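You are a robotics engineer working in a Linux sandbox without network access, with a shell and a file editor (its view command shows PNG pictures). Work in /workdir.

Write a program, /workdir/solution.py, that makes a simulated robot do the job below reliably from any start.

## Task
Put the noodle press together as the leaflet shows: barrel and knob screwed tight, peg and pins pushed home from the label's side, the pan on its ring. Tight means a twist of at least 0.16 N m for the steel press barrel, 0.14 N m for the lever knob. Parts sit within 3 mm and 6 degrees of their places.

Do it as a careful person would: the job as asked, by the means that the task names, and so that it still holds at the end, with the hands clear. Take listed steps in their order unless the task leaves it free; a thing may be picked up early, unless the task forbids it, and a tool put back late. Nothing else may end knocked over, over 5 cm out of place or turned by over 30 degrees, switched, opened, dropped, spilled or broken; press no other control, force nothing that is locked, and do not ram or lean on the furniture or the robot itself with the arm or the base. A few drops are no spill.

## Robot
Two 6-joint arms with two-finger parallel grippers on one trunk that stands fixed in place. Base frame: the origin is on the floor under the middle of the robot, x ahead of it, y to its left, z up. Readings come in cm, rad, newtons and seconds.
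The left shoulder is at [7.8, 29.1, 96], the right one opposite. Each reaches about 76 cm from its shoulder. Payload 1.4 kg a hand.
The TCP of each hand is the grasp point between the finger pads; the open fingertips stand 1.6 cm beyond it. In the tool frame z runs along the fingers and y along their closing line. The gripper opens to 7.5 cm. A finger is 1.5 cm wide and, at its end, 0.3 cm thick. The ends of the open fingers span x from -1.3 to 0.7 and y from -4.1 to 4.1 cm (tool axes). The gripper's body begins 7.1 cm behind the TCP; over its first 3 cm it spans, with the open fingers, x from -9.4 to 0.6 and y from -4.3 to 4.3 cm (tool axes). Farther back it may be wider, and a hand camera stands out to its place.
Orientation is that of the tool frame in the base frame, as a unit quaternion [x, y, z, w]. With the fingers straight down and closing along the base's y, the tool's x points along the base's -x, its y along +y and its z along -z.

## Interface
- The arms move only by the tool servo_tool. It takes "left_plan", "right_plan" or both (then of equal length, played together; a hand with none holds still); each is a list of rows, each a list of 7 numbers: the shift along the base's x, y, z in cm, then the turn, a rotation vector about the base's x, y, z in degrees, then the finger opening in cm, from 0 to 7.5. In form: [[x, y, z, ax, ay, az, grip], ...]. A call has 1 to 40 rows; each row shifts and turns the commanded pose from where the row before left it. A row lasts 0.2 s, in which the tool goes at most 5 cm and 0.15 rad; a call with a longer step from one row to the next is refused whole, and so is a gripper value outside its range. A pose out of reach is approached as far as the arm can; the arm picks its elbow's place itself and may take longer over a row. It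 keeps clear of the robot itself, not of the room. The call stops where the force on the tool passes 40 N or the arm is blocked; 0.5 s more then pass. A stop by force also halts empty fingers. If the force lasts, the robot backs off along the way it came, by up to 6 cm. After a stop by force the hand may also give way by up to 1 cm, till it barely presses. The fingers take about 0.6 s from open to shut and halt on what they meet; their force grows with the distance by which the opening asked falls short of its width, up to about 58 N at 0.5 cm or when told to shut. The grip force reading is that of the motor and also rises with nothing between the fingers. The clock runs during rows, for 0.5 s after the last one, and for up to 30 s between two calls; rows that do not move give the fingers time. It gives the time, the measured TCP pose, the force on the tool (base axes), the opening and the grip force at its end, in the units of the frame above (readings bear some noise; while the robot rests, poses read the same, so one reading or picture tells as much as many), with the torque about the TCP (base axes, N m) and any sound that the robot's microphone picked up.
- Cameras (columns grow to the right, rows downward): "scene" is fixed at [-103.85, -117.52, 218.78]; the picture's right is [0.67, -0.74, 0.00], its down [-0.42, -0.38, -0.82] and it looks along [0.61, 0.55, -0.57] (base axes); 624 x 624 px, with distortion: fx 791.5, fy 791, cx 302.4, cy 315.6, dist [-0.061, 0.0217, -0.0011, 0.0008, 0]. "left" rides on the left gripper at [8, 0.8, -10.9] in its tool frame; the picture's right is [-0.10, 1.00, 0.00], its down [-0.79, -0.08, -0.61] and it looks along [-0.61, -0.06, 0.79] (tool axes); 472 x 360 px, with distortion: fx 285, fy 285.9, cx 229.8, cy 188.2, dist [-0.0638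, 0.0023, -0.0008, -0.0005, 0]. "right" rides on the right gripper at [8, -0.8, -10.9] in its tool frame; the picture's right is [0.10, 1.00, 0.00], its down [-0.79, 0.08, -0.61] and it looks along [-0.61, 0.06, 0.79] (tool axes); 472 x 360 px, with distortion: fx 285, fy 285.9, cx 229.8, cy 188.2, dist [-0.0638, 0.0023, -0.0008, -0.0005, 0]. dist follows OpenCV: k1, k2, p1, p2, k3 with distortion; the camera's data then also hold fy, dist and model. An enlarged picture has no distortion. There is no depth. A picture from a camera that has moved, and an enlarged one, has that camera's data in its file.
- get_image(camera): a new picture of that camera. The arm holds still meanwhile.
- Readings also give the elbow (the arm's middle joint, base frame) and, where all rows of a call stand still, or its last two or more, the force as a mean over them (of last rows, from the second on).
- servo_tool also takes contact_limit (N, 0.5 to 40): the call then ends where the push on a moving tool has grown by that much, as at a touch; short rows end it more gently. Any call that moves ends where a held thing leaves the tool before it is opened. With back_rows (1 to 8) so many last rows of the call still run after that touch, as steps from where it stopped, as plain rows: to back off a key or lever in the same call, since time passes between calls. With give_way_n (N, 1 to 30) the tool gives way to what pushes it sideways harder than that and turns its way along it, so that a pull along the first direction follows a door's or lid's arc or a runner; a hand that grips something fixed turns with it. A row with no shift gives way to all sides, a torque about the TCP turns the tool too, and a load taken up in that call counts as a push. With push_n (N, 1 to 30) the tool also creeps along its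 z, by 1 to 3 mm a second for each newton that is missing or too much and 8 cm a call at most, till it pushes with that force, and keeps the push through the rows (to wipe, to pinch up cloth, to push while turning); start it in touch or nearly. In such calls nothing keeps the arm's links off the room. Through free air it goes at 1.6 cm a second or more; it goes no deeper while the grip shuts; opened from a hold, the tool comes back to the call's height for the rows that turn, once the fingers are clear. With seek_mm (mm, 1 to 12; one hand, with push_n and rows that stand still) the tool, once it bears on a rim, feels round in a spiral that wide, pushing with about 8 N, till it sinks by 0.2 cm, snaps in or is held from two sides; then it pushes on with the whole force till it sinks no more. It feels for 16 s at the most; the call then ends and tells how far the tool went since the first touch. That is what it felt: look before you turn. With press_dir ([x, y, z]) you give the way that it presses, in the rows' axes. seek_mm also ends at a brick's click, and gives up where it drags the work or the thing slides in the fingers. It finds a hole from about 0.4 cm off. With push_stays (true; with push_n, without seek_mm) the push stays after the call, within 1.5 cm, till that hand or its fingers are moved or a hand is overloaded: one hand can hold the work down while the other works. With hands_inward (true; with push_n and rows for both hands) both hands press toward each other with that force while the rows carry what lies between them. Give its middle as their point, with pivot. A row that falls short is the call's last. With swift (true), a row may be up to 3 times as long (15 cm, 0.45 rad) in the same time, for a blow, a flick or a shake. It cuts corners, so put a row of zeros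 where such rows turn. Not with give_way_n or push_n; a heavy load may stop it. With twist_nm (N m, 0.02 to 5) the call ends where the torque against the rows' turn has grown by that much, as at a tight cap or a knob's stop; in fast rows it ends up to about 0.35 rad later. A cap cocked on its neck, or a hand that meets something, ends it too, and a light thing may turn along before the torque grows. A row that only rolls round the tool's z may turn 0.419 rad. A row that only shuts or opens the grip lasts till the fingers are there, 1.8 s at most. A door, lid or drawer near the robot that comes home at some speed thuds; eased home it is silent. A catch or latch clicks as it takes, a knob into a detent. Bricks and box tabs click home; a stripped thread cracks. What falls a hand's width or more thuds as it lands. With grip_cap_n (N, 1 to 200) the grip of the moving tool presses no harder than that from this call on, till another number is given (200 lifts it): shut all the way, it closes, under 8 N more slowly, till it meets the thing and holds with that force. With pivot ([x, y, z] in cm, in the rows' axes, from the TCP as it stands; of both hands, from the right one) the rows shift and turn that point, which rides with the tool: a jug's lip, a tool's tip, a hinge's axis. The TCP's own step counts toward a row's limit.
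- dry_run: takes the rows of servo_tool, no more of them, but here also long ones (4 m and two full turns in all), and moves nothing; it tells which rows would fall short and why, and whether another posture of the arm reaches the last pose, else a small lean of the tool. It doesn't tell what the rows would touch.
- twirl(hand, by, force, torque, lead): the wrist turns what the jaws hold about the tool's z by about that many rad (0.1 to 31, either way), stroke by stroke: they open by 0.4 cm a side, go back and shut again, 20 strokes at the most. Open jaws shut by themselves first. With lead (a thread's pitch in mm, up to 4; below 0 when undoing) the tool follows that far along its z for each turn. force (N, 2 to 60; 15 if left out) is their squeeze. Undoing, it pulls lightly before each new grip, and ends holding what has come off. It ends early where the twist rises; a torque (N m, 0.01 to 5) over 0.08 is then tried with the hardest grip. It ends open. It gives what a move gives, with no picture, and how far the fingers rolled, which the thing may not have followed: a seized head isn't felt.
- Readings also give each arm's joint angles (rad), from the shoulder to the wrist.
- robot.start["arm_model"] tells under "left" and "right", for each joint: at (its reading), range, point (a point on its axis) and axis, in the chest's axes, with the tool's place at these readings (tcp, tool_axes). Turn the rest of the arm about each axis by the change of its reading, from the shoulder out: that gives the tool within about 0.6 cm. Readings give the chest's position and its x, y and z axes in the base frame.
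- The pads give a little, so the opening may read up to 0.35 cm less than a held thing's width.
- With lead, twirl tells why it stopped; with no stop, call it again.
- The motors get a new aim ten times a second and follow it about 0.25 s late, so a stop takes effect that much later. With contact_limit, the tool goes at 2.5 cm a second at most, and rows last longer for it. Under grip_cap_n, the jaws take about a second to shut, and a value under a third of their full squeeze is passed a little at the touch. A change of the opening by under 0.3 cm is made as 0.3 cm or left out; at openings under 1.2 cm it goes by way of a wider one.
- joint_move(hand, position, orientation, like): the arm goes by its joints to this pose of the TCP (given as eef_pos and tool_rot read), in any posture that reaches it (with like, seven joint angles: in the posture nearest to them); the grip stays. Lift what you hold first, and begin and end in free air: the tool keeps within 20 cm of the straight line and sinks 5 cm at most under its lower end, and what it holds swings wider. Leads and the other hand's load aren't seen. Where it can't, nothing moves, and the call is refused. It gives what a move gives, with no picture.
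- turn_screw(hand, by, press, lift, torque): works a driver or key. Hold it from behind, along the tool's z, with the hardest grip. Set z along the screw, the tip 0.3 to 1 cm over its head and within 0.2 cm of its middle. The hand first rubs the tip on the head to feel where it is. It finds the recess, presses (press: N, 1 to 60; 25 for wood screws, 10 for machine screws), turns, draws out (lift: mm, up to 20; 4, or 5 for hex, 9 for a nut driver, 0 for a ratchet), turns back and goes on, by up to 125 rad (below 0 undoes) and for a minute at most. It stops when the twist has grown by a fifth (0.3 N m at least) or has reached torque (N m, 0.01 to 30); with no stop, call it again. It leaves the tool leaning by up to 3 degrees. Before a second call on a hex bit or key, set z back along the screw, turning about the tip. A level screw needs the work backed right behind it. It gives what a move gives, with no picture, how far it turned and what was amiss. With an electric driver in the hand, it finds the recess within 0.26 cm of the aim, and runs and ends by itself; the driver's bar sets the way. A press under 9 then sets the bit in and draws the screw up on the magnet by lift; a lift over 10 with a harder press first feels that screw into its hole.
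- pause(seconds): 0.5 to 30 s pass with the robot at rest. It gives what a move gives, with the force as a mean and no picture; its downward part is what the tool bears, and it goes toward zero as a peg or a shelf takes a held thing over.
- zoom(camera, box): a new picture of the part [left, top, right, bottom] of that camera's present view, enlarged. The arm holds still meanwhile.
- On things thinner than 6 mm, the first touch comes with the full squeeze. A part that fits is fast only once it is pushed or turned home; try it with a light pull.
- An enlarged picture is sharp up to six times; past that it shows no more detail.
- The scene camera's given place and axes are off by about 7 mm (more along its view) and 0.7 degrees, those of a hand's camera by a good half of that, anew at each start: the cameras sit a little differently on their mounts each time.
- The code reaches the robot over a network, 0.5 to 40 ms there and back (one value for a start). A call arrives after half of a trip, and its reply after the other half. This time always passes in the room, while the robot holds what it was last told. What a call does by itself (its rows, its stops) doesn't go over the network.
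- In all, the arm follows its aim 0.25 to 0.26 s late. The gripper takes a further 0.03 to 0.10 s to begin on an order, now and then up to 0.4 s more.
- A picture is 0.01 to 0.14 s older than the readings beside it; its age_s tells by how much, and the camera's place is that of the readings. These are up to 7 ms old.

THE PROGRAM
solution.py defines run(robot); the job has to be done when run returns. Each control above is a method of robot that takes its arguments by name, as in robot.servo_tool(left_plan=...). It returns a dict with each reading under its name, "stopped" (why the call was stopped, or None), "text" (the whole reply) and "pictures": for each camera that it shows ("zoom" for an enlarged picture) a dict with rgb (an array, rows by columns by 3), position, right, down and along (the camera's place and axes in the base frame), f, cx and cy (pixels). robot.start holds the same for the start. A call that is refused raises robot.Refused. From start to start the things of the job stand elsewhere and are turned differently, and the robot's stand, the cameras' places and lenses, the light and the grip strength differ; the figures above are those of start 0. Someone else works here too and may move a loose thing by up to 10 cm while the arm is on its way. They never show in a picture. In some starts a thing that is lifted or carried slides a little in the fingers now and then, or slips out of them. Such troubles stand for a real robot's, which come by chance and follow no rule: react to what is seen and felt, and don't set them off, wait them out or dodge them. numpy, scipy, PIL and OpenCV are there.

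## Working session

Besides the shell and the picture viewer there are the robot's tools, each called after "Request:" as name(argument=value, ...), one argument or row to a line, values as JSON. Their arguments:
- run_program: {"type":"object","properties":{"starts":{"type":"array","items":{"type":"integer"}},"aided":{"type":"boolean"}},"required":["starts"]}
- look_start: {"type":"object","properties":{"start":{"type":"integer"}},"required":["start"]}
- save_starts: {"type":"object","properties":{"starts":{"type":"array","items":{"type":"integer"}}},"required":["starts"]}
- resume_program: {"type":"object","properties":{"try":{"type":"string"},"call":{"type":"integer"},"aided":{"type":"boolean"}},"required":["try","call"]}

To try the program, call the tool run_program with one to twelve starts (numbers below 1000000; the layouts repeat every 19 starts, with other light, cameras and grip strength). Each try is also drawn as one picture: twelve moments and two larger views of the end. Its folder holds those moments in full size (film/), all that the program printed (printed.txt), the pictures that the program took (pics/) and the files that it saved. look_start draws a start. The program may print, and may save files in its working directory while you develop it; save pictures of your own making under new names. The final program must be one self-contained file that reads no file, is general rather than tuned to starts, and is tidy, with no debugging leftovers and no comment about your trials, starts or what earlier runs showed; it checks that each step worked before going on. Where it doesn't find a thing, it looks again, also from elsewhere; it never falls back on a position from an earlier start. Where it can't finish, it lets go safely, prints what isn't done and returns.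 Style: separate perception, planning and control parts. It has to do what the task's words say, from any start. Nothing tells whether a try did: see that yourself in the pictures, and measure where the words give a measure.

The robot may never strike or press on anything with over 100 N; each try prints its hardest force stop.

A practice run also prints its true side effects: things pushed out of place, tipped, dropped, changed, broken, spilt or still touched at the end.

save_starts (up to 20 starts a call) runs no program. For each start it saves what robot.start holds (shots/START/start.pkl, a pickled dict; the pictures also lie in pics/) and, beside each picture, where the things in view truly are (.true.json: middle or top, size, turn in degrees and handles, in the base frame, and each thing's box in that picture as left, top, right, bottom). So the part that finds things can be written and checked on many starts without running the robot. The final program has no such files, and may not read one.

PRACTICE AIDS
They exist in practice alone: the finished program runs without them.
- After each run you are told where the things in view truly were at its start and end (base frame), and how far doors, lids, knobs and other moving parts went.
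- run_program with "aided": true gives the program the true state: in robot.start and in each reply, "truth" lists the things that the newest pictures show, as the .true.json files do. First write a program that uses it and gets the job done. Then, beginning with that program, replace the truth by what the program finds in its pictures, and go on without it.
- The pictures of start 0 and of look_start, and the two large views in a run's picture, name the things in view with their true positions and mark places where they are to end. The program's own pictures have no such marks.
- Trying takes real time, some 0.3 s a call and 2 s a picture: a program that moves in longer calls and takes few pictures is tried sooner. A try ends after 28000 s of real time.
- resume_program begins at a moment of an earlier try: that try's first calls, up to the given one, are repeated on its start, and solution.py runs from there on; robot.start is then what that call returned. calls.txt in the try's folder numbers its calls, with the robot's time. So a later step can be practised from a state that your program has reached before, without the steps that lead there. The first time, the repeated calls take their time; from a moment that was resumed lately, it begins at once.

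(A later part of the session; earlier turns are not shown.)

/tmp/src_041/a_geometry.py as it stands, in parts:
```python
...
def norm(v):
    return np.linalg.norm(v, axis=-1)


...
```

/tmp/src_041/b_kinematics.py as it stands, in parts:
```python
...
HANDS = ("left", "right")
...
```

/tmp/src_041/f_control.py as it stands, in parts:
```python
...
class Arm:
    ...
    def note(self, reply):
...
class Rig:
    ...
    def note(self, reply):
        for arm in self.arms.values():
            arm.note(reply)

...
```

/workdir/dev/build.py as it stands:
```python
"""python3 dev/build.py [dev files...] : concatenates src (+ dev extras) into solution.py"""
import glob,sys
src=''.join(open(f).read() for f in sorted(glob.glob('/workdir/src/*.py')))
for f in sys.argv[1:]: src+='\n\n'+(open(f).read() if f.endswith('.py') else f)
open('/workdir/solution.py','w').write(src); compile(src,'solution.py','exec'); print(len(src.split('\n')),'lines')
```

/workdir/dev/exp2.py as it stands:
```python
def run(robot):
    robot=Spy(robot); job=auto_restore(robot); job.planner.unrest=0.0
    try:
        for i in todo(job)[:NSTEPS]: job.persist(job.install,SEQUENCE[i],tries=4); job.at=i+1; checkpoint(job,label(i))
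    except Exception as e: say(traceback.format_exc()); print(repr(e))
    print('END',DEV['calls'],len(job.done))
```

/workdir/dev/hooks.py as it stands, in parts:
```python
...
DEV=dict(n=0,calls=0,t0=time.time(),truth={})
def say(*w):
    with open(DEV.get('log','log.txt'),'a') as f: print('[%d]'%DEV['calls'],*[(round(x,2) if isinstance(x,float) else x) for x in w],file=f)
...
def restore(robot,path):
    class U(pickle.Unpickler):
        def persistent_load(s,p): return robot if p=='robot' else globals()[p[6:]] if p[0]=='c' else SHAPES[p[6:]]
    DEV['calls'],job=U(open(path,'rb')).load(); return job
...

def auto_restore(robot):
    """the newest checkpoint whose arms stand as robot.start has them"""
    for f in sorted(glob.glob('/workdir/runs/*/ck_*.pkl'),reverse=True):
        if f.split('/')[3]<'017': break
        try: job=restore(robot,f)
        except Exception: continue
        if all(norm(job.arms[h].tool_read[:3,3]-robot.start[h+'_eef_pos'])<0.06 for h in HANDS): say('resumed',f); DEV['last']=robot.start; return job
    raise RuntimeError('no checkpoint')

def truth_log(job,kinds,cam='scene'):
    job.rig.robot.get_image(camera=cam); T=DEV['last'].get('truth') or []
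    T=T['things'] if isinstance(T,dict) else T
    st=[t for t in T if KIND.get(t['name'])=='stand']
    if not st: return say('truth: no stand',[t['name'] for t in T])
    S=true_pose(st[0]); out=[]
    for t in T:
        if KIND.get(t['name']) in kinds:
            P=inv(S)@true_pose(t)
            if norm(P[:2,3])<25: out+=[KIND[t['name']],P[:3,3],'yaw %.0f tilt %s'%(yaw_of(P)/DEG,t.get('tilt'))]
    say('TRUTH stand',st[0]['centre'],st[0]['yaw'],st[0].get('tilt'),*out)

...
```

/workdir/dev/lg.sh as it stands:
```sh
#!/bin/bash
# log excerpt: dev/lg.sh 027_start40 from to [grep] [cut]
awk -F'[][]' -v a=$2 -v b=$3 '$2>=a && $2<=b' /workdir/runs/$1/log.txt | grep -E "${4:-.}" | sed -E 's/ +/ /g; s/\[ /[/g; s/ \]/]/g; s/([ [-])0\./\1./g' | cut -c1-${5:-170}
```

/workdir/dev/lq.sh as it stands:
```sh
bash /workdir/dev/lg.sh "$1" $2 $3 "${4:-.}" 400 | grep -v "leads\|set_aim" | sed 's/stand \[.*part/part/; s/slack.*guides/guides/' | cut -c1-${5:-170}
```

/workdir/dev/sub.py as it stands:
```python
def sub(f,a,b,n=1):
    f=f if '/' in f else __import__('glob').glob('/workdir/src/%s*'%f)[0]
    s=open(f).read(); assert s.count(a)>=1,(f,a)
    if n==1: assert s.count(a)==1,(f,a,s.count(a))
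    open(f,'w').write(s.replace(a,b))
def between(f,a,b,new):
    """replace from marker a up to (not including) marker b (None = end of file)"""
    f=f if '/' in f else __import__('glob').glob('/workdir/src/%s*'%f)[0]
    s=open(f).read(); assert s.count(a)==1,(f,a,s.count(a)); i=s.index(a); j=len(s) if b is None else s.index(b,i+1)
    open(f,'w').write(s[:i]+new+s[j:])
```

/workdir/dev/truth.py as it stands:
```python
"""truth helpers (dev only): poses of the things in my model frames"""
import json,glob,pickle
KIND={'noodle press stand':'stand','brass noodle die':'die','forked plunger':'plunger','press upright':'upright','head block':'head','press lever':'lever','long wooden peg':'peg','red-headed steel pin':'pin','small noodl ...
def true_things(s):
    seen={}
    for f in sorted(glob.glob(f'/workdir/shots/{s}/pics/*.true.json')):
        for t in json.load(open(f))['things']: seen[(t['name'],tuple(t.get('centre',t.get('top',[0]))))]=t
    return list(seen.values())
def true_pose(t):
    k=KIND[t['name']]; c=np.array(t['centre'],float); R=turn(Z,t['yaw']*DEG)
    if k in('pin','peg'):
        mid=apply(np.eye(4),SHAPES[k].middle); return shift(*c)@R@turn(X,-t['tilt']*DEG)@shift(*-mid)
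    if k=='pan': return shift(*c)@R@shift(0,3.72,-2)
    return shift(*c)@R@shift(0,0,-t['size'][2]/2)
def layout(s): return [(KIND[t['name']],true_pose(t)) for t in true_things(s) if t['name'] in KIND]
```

```bash
cd /workdir && cat src/f_control.py | sed -n 1,260p; cat dev/off.py
```

```text
# ======================================================================================
# Control
# ======================================================================================

STIFFNESS = np.array([80.0, 80.0, 80.0, 10.0, 10.0, 10.0])
DEAD_BAND = np.array([0.006, 0.020, 0.014, 0.016, 0.016, 0.011])
JOINT_SETS = np.array(list(itertools.product((0.0, 1.0), repeat=6)))[1:]


class Arm:
    """One arm's state. Each joint trails its aim by a bias and, either way, by its friction.

    The doubt that the robot's commanded pose still matches the aim grows with each move."""

    def __init__(self, hand, reply):
        self.hand, self.calibration = hand, Calibration(hand)
        self.bias, self.friction, self.heading = np.zeros(6), DEAD_BAND.copy(), np.zeros(6)
        self.grip, self.aim, self.pressing = 7.5, None, np.zeros(6)
        self.held, self.held_width, self.weight, self.doubt = None, 0.0, 0.0, 0.0
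        self.tool_read = self.read = self.width = self.stance = None
        self.note(reply)
        self.camera = inv(forward(hand, self.read)) @ camera_pose(reply["pictures"][hand])

    def note(self, reply):
        hand = self.hand
        tool = frame(Rotation.from_quat(reply[hand + "_tool_rot"]).as_matrix(), reply[hand + "_eef_pos"])
        self.width, self.torque = reply[hand + "_grip_width"], np.array(reply[hand + "_torque"])
        self.force = np.array(reply.get(hand + "_mean force", reply[hand + "_contact_force"]))
        read, trust = np.delete(reply[hand + "_joint angles"], 2), np.repeat([0.07, 1.0], 3)
        slopes = jacobian(hand, read) * trust[:, None]
        miss = pose_error(forward(hand, read), tool) * trust
        self.read, self.tool_read = read + np.linalg.solve(slopes.T @ slopes + 0.7 * np.eye(6), slopes.T @ miss), tool
        if self.aim is None:
            self.aim = self.read.copy()
        self.stance = Stance(self.calibration, self.read, self.strain(), self.width)

    def strain(self):
        return np.clip(2 * (self.aim - self.read - self.bias) / self.friction, -1, 1)

    def joints(self):
        return self.stance.joints()

    def tool(self):
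        return self.calibration.forward(self.joints())

    def holds(self):
        return self.width > 0.3 * self.held_width

    def yield_to(self, q, force, torque=np.zeros(3), point=np.zeros(3)):
        """How far the aims have to lead for the tool to exert a force (N) and torque (N m)."""
        return jacobian(self.hand, q, point).T @ np.r_[np.asarray(force) / 100, torque] / STIFFNESS

    def wrench(self, force, point):
        """A force at a point on the tool, as a force and a torque about the TCP."""
        return np.r_[force, np.cross(self.tool()[:3, :3] @ point, force) / 100]

    def lead(self, q):
        """What the aims need beyond friction to keep the arm at q with its load."""
        if self.held is None:
            return self.bias
        middle = apply(self.held.local(), self.held.shape.middle)
        return self.bias + self.yield_to(q, self.weight * Z, point=middle)

    def aims_along(self, path, wrenches=np.zeros(6), ease=False):
        """Aims for rows of true joint angles and of wrenches.

        A joint that need not move keeps its aim, or is eased so that it does not break loose by itself."""
        aims, aim, reached = [], self.aim - self.pressing, self.joints()
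        if ease:
            aim = np.clip(aim, self.rest_aim() - 0.55 * self.friction, self.rest_aim() + 0.55 * self.friction)
        wrenches = np.broadcast_to(wrenches, np.shape(path))
        self.heading = np.zeros(6)
        for i, q in enumerate(path):
            ahead = path[min(i + 2, len(path) - 1)] - reached
            moves = (np.abs(ahead) > 0.0012) | (self.heading * (q - reached) > 0)
            self.heading = np.where(moves, np.sign(np.where(np.abs(q - reached) > 0.002, q - reached, ahead)), self.heading)
            wanted = self.calibration.read_joints(q, self.heading) + self.lead(q) + self.friction * self.heading
            aim, reached = np.where(moves, wanted, aim), np.where(moves, q, reached)
            self.pressing = self.yield_to(q, wrenches[i, :3], wrenches[i, 3:]) if wrenches[i].any() else np.zeros(6)
            aims.append(aim + self.pressing)
        return np.array(aims)

    def learn(self, before):
        """After a move through free air, correct bias and friction by how far the joints trail."""
        trail = self.aim - self.read - self.lead(self.joints()) - self.friction * self.heading
        stuck = np.abs(self.read - before) < 0.0015
        self.doubt += 2.0 * (np.abs(trail * self.heading) > 0.012 + DEAD_BAND).any()
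        trail = np.clip(trail + 0.002 * stuck * self.heading, -0.02, 0.02) * np.abs(self.heading)
        self.bias = np.clip(self.bias + 0.45 * trail, -1.5 * DEAD_BAND, 1.5 * DEAD_BAND)
        self.friction = np.clip(self.friction + 0.15 * trail * self.heading, 0.4 * DEAD_BAND, 2 * DEAD_BAND)

    def rest_aim(self):
        return self.read + self.lead(self.joints())


def rows_between(a, b, grip):
    step = pose_error(a, b)
    count = int(max(norm(step[:3]) / 4.8, norm(step[3:]) / 0.145)) + 1
    return [[*map(float, step[:3] / count), *map(float, step[3:] / count / DEG), float(grip)]] * count


def paced(hand, corners, speed):
    """Joint angles for each row along a path that slows down at its corners."""
    path = []
    for a, b in zip(corners, corners[1:]):
        tools = forward(hand, np.linspace(a, b, 9))
        steps = np.array([pose_error(s, t) for s, t in zip(tools, tools[1:])])
        rows = max(8 * norm(steps[:, :3]).max() / 4.0, 8 * norm(steps[:, 3:]).max() / 0.125, np.abs(b - a).max() / 0.12)
        count = int(rows / speed + 2.5)
        pace = np.minimum(np.minimum(np.arange(count), np.arange(count)[::-1]) + 1, 3)
        path += list(a + np.outer(np.cumsum(pace) / pace.sum(), b - a))


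class Rig:
    """The robot: both arms and the cameras."""

    def __init__(self, robot):
        self.robot = robot
        self.arms = {hand: Arm(hand, robot.start) for hand in HANDS}
        self.scene_mount = Unknown(spread6((0.8, 0.8, 1.5), 0.8))

    def other(self, arm):
        return self.arms[HANDS[1 - HANDS.index(arm.hand)]]

    def note(self, reply):
        for arm in self.arms.values():
            arm.note(reply)

    def as_picture(self, data, camera):
        stances = {hand: arm.stance for hand, arm in self.arms.items()}
        if camera == "scene":
            return Picture(data, camera, stances, self.scene_mount)
        arm = self.arms[camera]
        return Picture(data, camera, stances, arm.calibration.mount, forward(camera, arm.read))

    def picture(self, camera, box=None):
        if box is None:
            reply, name = self.robot.get_image(camera=camera), camera
        else:
            reply, name = self.robot.zoom(camera=camera, box=[int(v) for v in box]), "zoom"
        return self.as_picture(reply["pictures"][name], camera)

    def close_up(self, picture, point, span=15.0):
        """An enlarged part of a picture that has just been taken, about span cm wide around a point."""
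        seen = apply(inv(picture.pose()), point)
        half = np.clip(span / 2 * picture.focal[0] / seen[2], 60, 150) * picture.size / picture.size[0]
        middle = np.clip(picture.project(seen), half, picture.size - half)
        return self.picture(picture.camera, np.r_[middle - half, middle + half])

    def play(self, aims, rest=0, **stops):
        """Send rows of joint aims to one arm or both. A stop raises Halted."""
        plans = {}
        for arm, joints in aims.items():
            joints = np.clip(np.vstack([arm.aim, joints]), JOINT_LOW + 0.005, JOINT_HIGH - 0.005)
            tools, arm.aim = forward(arm.hand, joints), joints[-1]
            arm.doubt += np.abs(np.diff(joints, axis=0)).max(1).sum() / 6
            plans[arm] = [row for a, b in zip(tools, tools[1:]) for row in rows_between(a, b, arm.grip)]
        length = max(len(rows) for rows in plans.values()) + rest
        for arm, rows in plans.items():
            rows += [[0.0] * 6 + [float(arm.grip)]] * (length - len(rows))
        for i in range(0, length, 40):
            reply = self.robot.servo_tool(**{arm.hand + "_plan": rows[i:i + 40] for arm, rows in plans.items()}, **stops)
            self.note(reply)
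            if reply["stopped"]:
                for arm in self.arms.values():
                    arm.aim, arm.pressing, arm.doubt = arm.read.copy(), np.zeros(6), 2.0
                raise Halted(str(reply["stopped"]))

    def set_aim(self, arm, aim):
        """Rows only shift the commanded pose; a move by the joints sets it outright."""
        tool = forward(arm.hand, aim)
        with contextlib.suppress(self.robot.Refused):
            reply = self.robot.joint_move(hand=arm.hand, position=tool[:3, 3].tolist(), like=np.insert(aim, 2, 0).tolist(),
                                          orientation=Rotation.from_matrix(tool[:3, :3]).as_quat().tolist())
            say("set_aim", arm.hand, (1e3 * (aim - arm.read)).round(), (1e3 * (aim - np.delete(reply[arm.hand + "_joint angles"], 2))).round())
            arm.aim, arm.pressing, arm.doubt = aim, np.zeros(6), 2.0 * bool(reply["stopped"])
            self.note(reply)

    def follow(self, paths, free=True):
        """Move along rows of true joint angles; free says that nothing is being touched."""
        before = {arm: arm.read for arm in paths}
        self.play({arm: arm.aims_along(path, ease=free) for arm, path in paths.items()}, rest=int(free))
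        for arm in paths:
            if arm.held and not arm.holds():
                raise Halted("the %s has slipped out" % arm.held.kind)
            if free:
                arm.learn(before[arm])

    def travel(self, arm, corners):
        """A long move through free air."""
        arm.bias = 0.5 * arm.bias
        if arm.doubt >= 2:
            self.set_aim(arm, arm.rest_aim())
        self.follow({arm: paced(arm.hand, corners, 0.75 if arm.held else 1.0)})
        if arm.doubt >= 1 and np.abs(arm.joints() - corners[-1]).max() < 0.12:
            self.set_aim(arm, arm.aim)
        if np.abs(arm.joints() - corners[-1]).max() > 0.06:
            raise Halted("the %s arm has not arrived" % arm.hand)

    def line(self, arm, targets, pace=1.2):
        """True joint angles along straight lines of the tool, at most pace cm a row."""
        tools = [arm.tool()]
        for target in targets:
            step = pose_error(tools[-1], target)
            count = int(max(norm(step[:3]), 15 * norm(step[3:])) / pace + 1.5)
            t = np.arange(1, count + 1) / count
            tools += [blend(tools[-1], target, share) for share in 0.6 * t + 0.2 * (1 - np.cos(np.pi * t))]
        path = arm.calibration.inverse(np.array(tools[1:]))
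        if np.isnan(path).any():
            raise Stuck("out of the %s arm's reach" % arm.hand)
        return path

    def glide(self, arm, *targets, pace=1.2, free=True):
        self.follow({arm: self.line(arm, targets, pace)}, free)

    def settle(self, arm, target, point=np.zeros(3), within=0.1, angle=1.0, axis=Z, along=0.15, spin=None, tries=8):
        """Bring a point on the tool to its target by nudging the joints that help most.

        Along an axis, and for the spin about it, other tolerances may hold."""
        scale = np.eye(6) / np.repeat([within, angle * DEG], 3)
        scale[:3, :3] += np.outer(axis, axis) * (1 / along - 1 / within)
        scale[3:, 3:] += np.outer(axis, axis) * (1 / (spin or angle) - 1 / angle) / DEG
        for attempt in range(tries + 1):
            miss = scale @ pose_error(arm.tool(), target, point)
            if norm(miss) < 1 + 0.07 * attempt or attempt == tries:
                return norm(miss)
            slopes = scale @ jacobian(arm.hand, arm.joints(), point) * JOINT_SETS[:, None]
            steps = np.linalg.pinv(slopes) @ miss
            jerks = (0.0025 + 0.0015 * (steps * arm.strain() <= 0)) * JOINT_SETS
            expected = norm(miss - (slopes @ steps[..., None])[..., 0]) ** 2 + ((slopes * jerks[:, None]) ** 2).sum((1, 2))
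            expected += 3 * (np.abs(steps) < 0.0015).sum(1, where=JOINT_SETS > 0)
            step = steps[expected.argmin()]
            self.follow({arm: np.linspace(arm.joints(), arm.joints() + step, 2 + int(np.abs(step).max() / 0.03))[1:]})

    def nudge(self, arm, step):
        """Shift the joints' aims, whether or not the joints have followed so far."""
        self.play({arm: arm.aim + np.outer([0.5, 1.0], step)})

    def press(self, moves, **stops):
        """Move along rows of true joint angles against something that takes the given wrenches."""
        self.play({arm: arm.aims_along(path, wrenches) for arm, (path, wrenches) in moves.items()}, rest=1, **stops)

    def set_grip(self, arm, width):
        arm.grip = width
        self.play({arm: [arm.aim]})
        if width > 0 and abs(arm.width - width) > 0.4:
            self.play({arm: [arm.aim]}, rest=2)

    def relax(self, *arms):
        """Take the aims back to where the arms are, so that they press on nothing."""
        self.play({arm: np.linspace(arm.aim, arm.rest_aim(), 3 + int(np.abs(arm.aim - arm.read).max() / 0.05))[1:]
                   for arm in arms})
        for arm in arms:
            arm.pressing = np.zeros(6)
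"""offline: exec the sources + hooks; ck(path) restores a checkpoint"""
import glob as _g
for _f in sorted(_g.glob('/workdir/src/*.py')): exec(compile(open(_f).read(),_f,'exec'))
exec(open('/workdir/dev/hooks.py').read()); DEV['log']='/dev/stdout'; Rig.play=_play; fit=_fit
def ck(run,name): return restore(None,'/workdir/runs/%s/ck_%s.pkl'%(run,name))
def plan_map(job,extra=(),k=7):
    """top view: x up, y left"""
    im=np.full((90*k,150*k,3),255,np.uint8); P=lambda p:np.round(np.c_[(90-p[:,1])*k,(100-p[:,0])*k]).astype(np.int32)
    for p in P(job.room.off_bench): cv2.circle(im,tuple(p),1,(150,150,150),-1)
    for b in job.room.bodies:
        for h in b.shape.hulls: cv2.polylines(im,[cv2.convexHull(P(apply(b.pose(),h)))],True,(0,0,200) if b.kind in FIXTURES else (0,0,0))
    for pl in extra: cv2.polylines(im,[P(apply(on_bench(*pl),at_height(oblong(-15,15,-7.5,7.5),0)))],True,(0,160,0))
    return im
def moves(run):
    out=[]
    with open('/workdir/runs/%s/moves.pkl'%run,'rb') as f:
        while True:
            try: out.append(pickle.load(f))
            except EOFError: return out
def pictures_of(run,job,first,last):
    """Pictures of a run rebuilt with a checkpoint's calibration: {call: Picture}"""
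    d='/workdir/runs/'+run
    calls=[int(l.split()[0]) for l in open(d+'/calls.txt') if l.split()[-1] in('get_image','zoom')]
    fs=sorted((f for f in _g.glob(d+'/pics/*.png') if int(os.path.basename(f).split('_')[0])>0),key=lambda f:int(os.path.basename(f).split('_')[0]))
    ms=moves(run); out={}
    for c,f in zip(calls,fs):
        if not first<=c<=last: continue
        data=json.load(open(f[:-4]+'.json')); data['rgb']=cv2.imread(f)[...,::-1]; st={}; reads={}
        for h,a in job.arms.items():
            m=[m for m in ms if m['hand']==h and m['call']<c]
            m=m[-1] if m else dict([m for m in ms if m['hand']==h][0],width=7.5); 
            read=m['read'] if m['call']<c else m['read0']; reads[h]=read
            st[h]=Stance(a.calibration,read,np.clip(2*(m['aims'][-1]-read-m['bias'])/m['friction'],-1,1),m['width'])
        h=min(HANDS,key=lambda h:norm((forward(h,reads[h])@job.arms[h].camera)[:3,3]-data['position']))
        out[c]=Picture(data,h,st,job.arms[h].calibration.mount,forward(h,reads[h]))
    return out
```

```bash
cd /workdir && cat > /tmp/e6.py <<'EOF'
exec(open('/workdir/dev/sub.py').read())
between('/workdir/dev/hooks.py','def auto_restore','def truth_log','''def auto_restore(robot):
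    """the checkpoint whose arms stand most as robot.start has them"""
    best=[]
    for f in sorted(glob.glob('/workdir/runs/*/ck_*.pkl'),reverse=True):
        if f.split('/')[3]<'039': break
        try: job=restore(robot,f)
        except Exception as e: say(f,repr(e)); continue
        best.append((max(norm(job.arms[h].tool_read[:3,3]-robot.start[h+'_eef_pos']) for h in HANDS),f))
        if best[-1][0]<0.03: break
    d,f=min(best); print('resumed',f,d); job=restore(robot,f); say('resumed',f,d); DEV['last']=robot.start
    assert d<1.0
    job.rig.note(robot.start); return job

''')
EOF
python3 /tmp/e6.py; python3 dev/build.py dev/hooks.py dev/exp2.py
```

```text
3173 lines
```

Request:
resume_program(
  try="041_start91",
  call=888,
)

```text
start 91: the program ran to its end; ended at 1485 s after 53 calls; force stops 0; side effects: none; picture: runs/043_start91/film.png
truly, at the start (base frame, cm): noodle press stand middle [52.1, 24.1, 83.9], turned 91.0 degrees; brass noodle die middle [30.9, 12.7, 75.2], turned -130.0 degrees; forked plunger middle [22.5, 40.3, 79.0], turned 56.0 degrees; press upright middle [34.2, -25.3, 82.5], turned -36.0 degrees; press upright middle [33.1, 4.2, 82.5], turned -46.0 degrees; head block middle [58.2, -15.7, 74.9], turned -16.0 degrees; press lever middle [38.7, 52.4, 75.3], turned 49.0 degrees; long wooden peg middle [35.8, -14.6, 74.6], turned -174.0 degrees; red-headed steel pin middle [22.6, 6.1, 74.6], turned 18.0 degrees; red-headed steel pin middle [41.3, -24.6, 74.6], turned 110.0 degrees; small noodle pan middle [60.1, 56.2, 76.0], turned 153.0 degrees; steel press barrel middle [32.3, 33.7, 76.5], turned -48.0 degrees; lever knob middle [56.4, -6.3, 75.7], turned -96.0 degrees; pin rest middle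 [29.5, -10.0, 75.0], turned -90.0 degrees; slotted block middle [47.0, -7.0, 75.3], turned -90.0 degrees
truly, at the end (base frame, cm): noodle press stand middle [40.8, 23.1, 83.9], turned -156.0 degrees; brass noodle die middle [37.2, 21.5, 85.9], turned 24.0 degrees; forked plunger middle [37.2, 21.5, 90.0], turned 23.0 degrees; press upright middle [48.8, 28.6, 91.0], turned 24.0 degrees; press upright middle [50.2, 25.4, 91.0], turned 24.0 degrees; head block middle [58.2, -15.7, 74.9], turned -16.0 degrees; press lever middle [37.8, 21.8, 93.8], turned -156.0 degrees; long wooden peg middle [49.2, 27.6, 84.0], turned -156.0 degrees; red-headed steel pin middle [49.3, 27.5, 93.8], turned -157.0 degrees; red-headed steel pin middle [37.3, 21.4, 93.8], turned -156.0 degrees; small noodle pan middle [60.1, 56.2, 76.0], turned 153.0 degrees; steel press barrel middle [37.2, 21.5, 89.0], turned 10.0 degrees; lever knob middle [56.4, -6.3, 75.7], turned -96.0 degrees; noodle press leaflet middle [75.3, 14.9, 87.3], turned -86.0 degrees; slotted block middle [47.0, -7.0, 75.3], turned -90.0 degrees
resumed /workdir/runs/041_start91/ck_fork_pin.pkl 0.05830951894845298
END 941 9
```

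```bash
cd /workdir && bash dev/lq.sh 043_start91 888 950 | cut -c1-200 | tail -40
```

```text
[888] resumed /workdir/runs/041_start91/ck_fork_pin.pkl .06
[894] measure [(0.74, 469), (0.75, 572), (0.82, 183)] part [-.05 -.29 -.09 .02 -. -.] guides [-.01 -.01 -.]
[894] inspect pivot pin .82 [-.05 -.29 -.09] [.86 -. -.14]
[897] measure [(0.74, 686), (0.75, 998), (0.83, 291)] part [-.08 -.32 -.1 . . .02] guides [-.01 -.02 -.]
[897] inspect pivot pin .83 [-.08 -.32 -.1] [.09 . 1.05]
[897] TROUBLE the pivot pin is off its seat
[906] measure [(0.67, 577), (0.69, 1211), (0.77, 260)] part [. .01 .02 . -. -.] guides [-.03 .04 .01]
[906] inspect pivot pin .77 [-.05 -.28 -.07] [1.06 -. -.2]
[909] measure [(0.67, 781), (0.7, 1609), (0.79, 370)] part [.02 .01 .02 -. -. .] guides [-.02 .04 .01]
[909] inspect pivot pin .79 [-.04 -.29 -.07] [.81 -. .02]
[912] grip pin left 1.46 [-.11 . -.07 . -. -.]
[915] backer [(0.68, 115), (0.0, 0), (0.0, 0), (0.0, 0), (0.64, 356), (0.72, 81), (0.0, 0), (0.67, 66), (0.0, 0)] [.03 -.05 .06 -. -. -.] [.74 -.64 -.2 .26 . .97 -.62 -.7
[918] drive .0 .0 at [-.07 -.01 .08] [.18 .4 .19] F [-4.77 -1.4 -.4] back [.08 .21 .22] F [6.14 1.78 1.4]
[919] drive .0 .0 at [-.08 -.01 .08] [.19 .38 .2] F [.75 -2.52 -.9] back [.08 .21 .22] F [5.9 1.99 2.2]
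[920] drive 2.0 .0 at [-.1 .09 .04] [-.03 .43 .13] F [1.87 -4.43 -2.2] back [.16 .05 .25] F [1.53 1.73 .2]
[921] drive 4.0 .0 at [-.07 .14 .04] [-.05 .38 -.03] F [.69 -5.88 -2.8] back [.28 -.1 .24] F [6.1 3.43 1.5]
[922] drive 6.0 .0 at [-.03 .19 .1] [.12 .23 -.08] F [1.85 -8.46 -1.1] back [.35 -.31 .26] F [-.03 5.15 1.8]
[923] drive 8.0 .0 at [.02 .23 .12] [.18 .07 -.18] F [1.29 -8. -1.5] back [.4 -.42 .31] F [2.21 6.02 .9]
[924] drive 10.0 -.26 at [.05 .28 .11] [.22 .02 -.26] F [-4.43 -10.07 -.49] back [.47 -.53 .33] F [-1.02 7.12 1.7]
[925] drive 12.0 -.98 at [.09 .33 .12] [.21 .07 -.39] F [-3.34 -11.31 .01] back [.49 -.59 .36] F [-3.22 7.32 -.9]
[933] measure [(0.68, 453), (0.7, 1185), (0.71, 35)] part [-.02 .04 .06 -.01 .07 .] guides [.02 .11 .02]
[933] inserted pivot pin True True short by -.02
[941] measure [(0.69, 533), (0.65, 954), (0.72, 159)] part [-.02 .13 .03 .02 -. -.03] guides [.02 .11 .02]
[941] inspect pivot pin .72 [-.02 .13 .03] [1.15 -. -1.49]
[941] CHECKPOINT pivot pin again9 real 95 s
```

Request:
resume_program(
  try="041_start84",
  call=1103,
)

```text
start 84: the program ran to its end; ended at 1904 s after 5 calls; force stops 0; side effects: none; picture: runs/044_start84/film.png
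truly, at the start (base frame, cm): noodle press stand middle [53.6, 27.6, 83.9], turned -64.0 degrees; brass noodle die middle [55.8, 51.9, 75.2], turned 43.0 degrees; forked plunger middle [30.3, 50.0, 79.0], turned 106.0 degrees; press upright middle [56.8, -14.8, 82.5], turned -55.0 degrees; press upright middle [39.6, -3.2, 82.5], turned -72.0 degrees; head block middle [70.3, -6.4, 74.9], turned -94.0 degrees; press lever middle [31.9, 32.7, 75.3], turned -111.0 degrees; long wooden peg middle [27.1, 11.2, 74.6], turned 22.0 degrees; red-headed steel pin middle [37.4, -11.4, 74.6], turned 77.0 degrees; red-headed steel pin middle [45.4, -12.7, 74.6], turned 23.0 degrees; small noodle pan middle [64.1, 70.0, 76.0], turned 15.0 degrees; steel press barrel middle [35.1, 60.7, 76.5], turned -120.0 degrees; lever knob middle [37.0, -18.4, 75.7], turned 77.0 degrees; pin rest middle [34.5, 0.0, 75.0], turned -90.0 degrees; slotted block middle [45.7, 0.6, 75.3], turned -70.0 degrees
truly, at the end (base frame, cm): noodle press stand middle [41.2, 22.8, 83.9], turned -158.0 degrees; brass noodle die middle [37.5, 21.2, 85.9], turned -98.0 degrees; forked plunger middle [37.5, 21.2, 90.0], turned 23.0 degrees; press upright middle [49.3, 28.1, 91.0], turned 23.0 degrees; press upright middle [50.7, 24.7, 91.0], turned 22.0 degrees; head block middle [49.9, 26.4, 98.4], turned -157.0 degrees; press lever middle [38.1, 21.5, 93.8], turned -157.0 degrees; long wooden peg middle [49.7, 27.1, 84.0], turned -158.0 degrees; red-headed steel pin middle [37.6, 21.1, 93.8], turned -157.0 degrees; red-headed steel pin middle [49.7, 27.1, 93.8], turned -157.0 degrees; small noodle pan middle [64.1, 70.0, 76.0], turned 15.0 degrees; steel press barrel middle [37.5, 21.2, 89.0], turned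 -158.0 degrees; lever knob middle [26.7, 16.7, 95.8], turned -153.0 degrees; pin rest middle [34.5, 0.0, 75.0], turned -90.0 degrees; slotted block middle [45.8, 0.6, 75.3], turned -70.0 degrees
resumed /workdir/runs/041_start84/ck_knob.pkl 0.024494897427826907
END 1108 11
```

```bash
cd /workdir && python3 dev/build.py dev/hooks.py dev/exp2.py "NSTEPS=3"
```

```text
3175 lines
```

Request:
resume_program(
  try="041_start84",
  call=1103,
)

```text
start 84: the program ran to its end; ended at 1987 s after 62 calls; force stops 0; side effects: none; picture: runs/045_start84/film.png
truly, at the start (base frame, cm): noodle press stand middle [53.6, 27.6, 83.9], turned -64.0 degrees; brass noodle die middle [55.8, 51.9, 75.2], turned 43.0 degrees; forked plunger middle [30.3, 50.0, 79.0], turned 106.0 degrees; press upright middle [56.8, -14.8, 82.5], turned -55.0 degrees; press upright middle [39.6, -3.2, 82.5], turned -72.0 degrees; head block middle [70.3, -6.4, 74.9], turned -94.0 degrees; press lever middle [31.9, 32.7, 75.3], turned -111.0 degrees; long wooden peg middle [27.1, 11.2, 74.6], turned 22.0 degrees; red-headed steel pin middle [37.4, -11.4, 74.6], turned 77.0 degrees; red-headed steel pin middle [45.4, -12.7, 74.6], turned 23.0 degrees; small noodle pan middle [64.1, 70.0, 76.0], turned 15.0 degrees; steel press barrel middle [35.1, 60.7, 76.5], turned -120.0 degrees; lever knob middle [37.0, -18.4, 75.7], turned 77.0 degrees; pin rest middle [34.5, 0.0, 75.0], turned -90.0 degrees; slotted block middle [45.7, 0.6, 75.3], turned -70.0 degrees
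truly, at the end (base frame, cm): noodle press stand middle [41.2, 22.8, 83.9], turned -158.0 degrees; brass noodle die middle [37.5, 21.2, 85.9], turned -98.0 degrees; forked plunger middle [37.5, 21.2, 90.0], turned 23.0 degrees; press upright middle [49.3, 28.1, 91.0], turned 23.0 degrees; press upright middle [50.7, 24.7, 91.0], turned 22.0 degrees; head block middle [49.9, 26.4, 98.4], turned -157.0 degrees; press lever middle [38.1, 21.5, 93.8], turned -157.0 degrees; long wooden peg middle [49.7, 27.1, 84.0], turned -158.0 degrees; red-headed steel pin middle [37.6, 21.1, 93.8], turned -157.0 degrees; red-headed steel pin middle [49.7, 27.1, 93.8], turned -157.0 degrees; small noodle pan middle [36.1, 24.9, 77.6], turned -158.0 degrees; steel press barrel middle [37.5, 21.2, 89.0], turned -158.0 degrees; lever knob middle [26.7, 16.7, 95.8], turned -153.0 degrees; pin rest middle [34.5, 0.0, 75.0], turned -90.0 degrees; slotted block middle [45.8, 0.6, 75.3], turned -70.0 degrees; noodle press leaflet middle [79.3, 34.3, 87.3], turned -90.0 degrees
resumed /workdir/runs/041_start84/ck_knob.pkl 0.03741657386773767
END 1165 12
```

```bash
cd /workdir && bash dev/lq.sh 045_start84 1103 1170 | cut -c1-200 | tail -40; cat > dev/final.py <<'EOF'
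"""python3 dev/final.py < pasted truth : not used"""
EOF
rm dev/final.py; ls runs/045_start84 | grep -v "^fit_"; grep -l "truly" -r runs/041_start8[1-2] 2>/dev/null | head
```

```text
[1103] resumed /workdir/runs/041_start84/ck_knob.pkl .04
[1108] measure [(0.66, 578), (0.72, 323), (0.79, 164)] part [-.09 .06 -.01 .01 -. .] guides [-.01 .04 .02]
[1108] inspect fork pin .79 [-.09 .06 -.01] [.5 -. .07]
[1108] CHECKPOINT fork pin again12 real 7 s
[1113] measure [(0.66, 439), (0.79, 165), (0.77, 30)] part [-.03 -.01 -.03 .02 -. -.] guides [.03 -. .01]
[1113] inspect pivot pin .77 [-.03 -.01 -.03] [.95 -. -.13]
[1113] CHECKPOINT pivot pin again13 real 12 s
[1113] relay pan left [47.2 67. .22] 6.68 .0
[1116] refind pan .62 169 [.22 .48 .03 -.]
[1120] grip pan left 2.11 [.12 -.04 -.06 -.01 -. -.02]
[1123] SLID pan .56 .71 [-.08 -.02 -.28 .01 -.02 -.] down [.4 .65 .65]
[1129] refind pan .65 181 [.06 -.26 -.07 -.02]
[1129] fetch pan left 1.36 [. .64 -.77] eye 65
[1132] refind pan .67 265 [.23 -.12 -.03 -.]
[1135] grip pan left 1.55 [.06 .05 .05 -. -.01 .]
[1136] line up pan .56
[1144] hold pan .63 .11 [.06 .04 . -. -.01 -.01] down [-.65 -.01 .76]
[1144] measure [(0.69, 825), (0.65, 557)] part [-.01 . .01 . . .] guides [. . .]
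[1146] set on .7 [.06 .07 .88]
[1150] measure [(0.66, 2146), (0.66, 1131)] part [-.01 . -.02 -. .01 -.] guides [. . .]
[1152] set on .2 [.03 . .04]
[1156] measure [(0.66, 2069), (0.7, 1243)] part [. -. .02 -. -. -.] guides [. . .]
[1157] set on .0 [-.05 -.02 .01]
[1165] measure [(0.65, 1477), (0.73, 987)] part [-.08 -.1 -.02 -. . .] guides [. . .]
[1165] inspect pan .73 [-.08 -.1 -.02] [-.09 .05 .11]
[1165] CHECKPOINT pan real 89 s
calls.txt
ck_fork_pin_again12.pkl
ck_pan.pkl
ck_pivot_pin_again13.pkl
film
film.png
log.txt
moves.pkl
pics
printed.txt
solution.py
```

```bash
cd /workdir && python3 dev/build.py dev/hooks.py dev/exp1.py && rm -rf /tmp/src_046 && cp -r src /tmp/src_046; df -h /workdir | tail -1
```

```text
3192 lines
/dev/vda        252G  7.0G   75G   9% /
```

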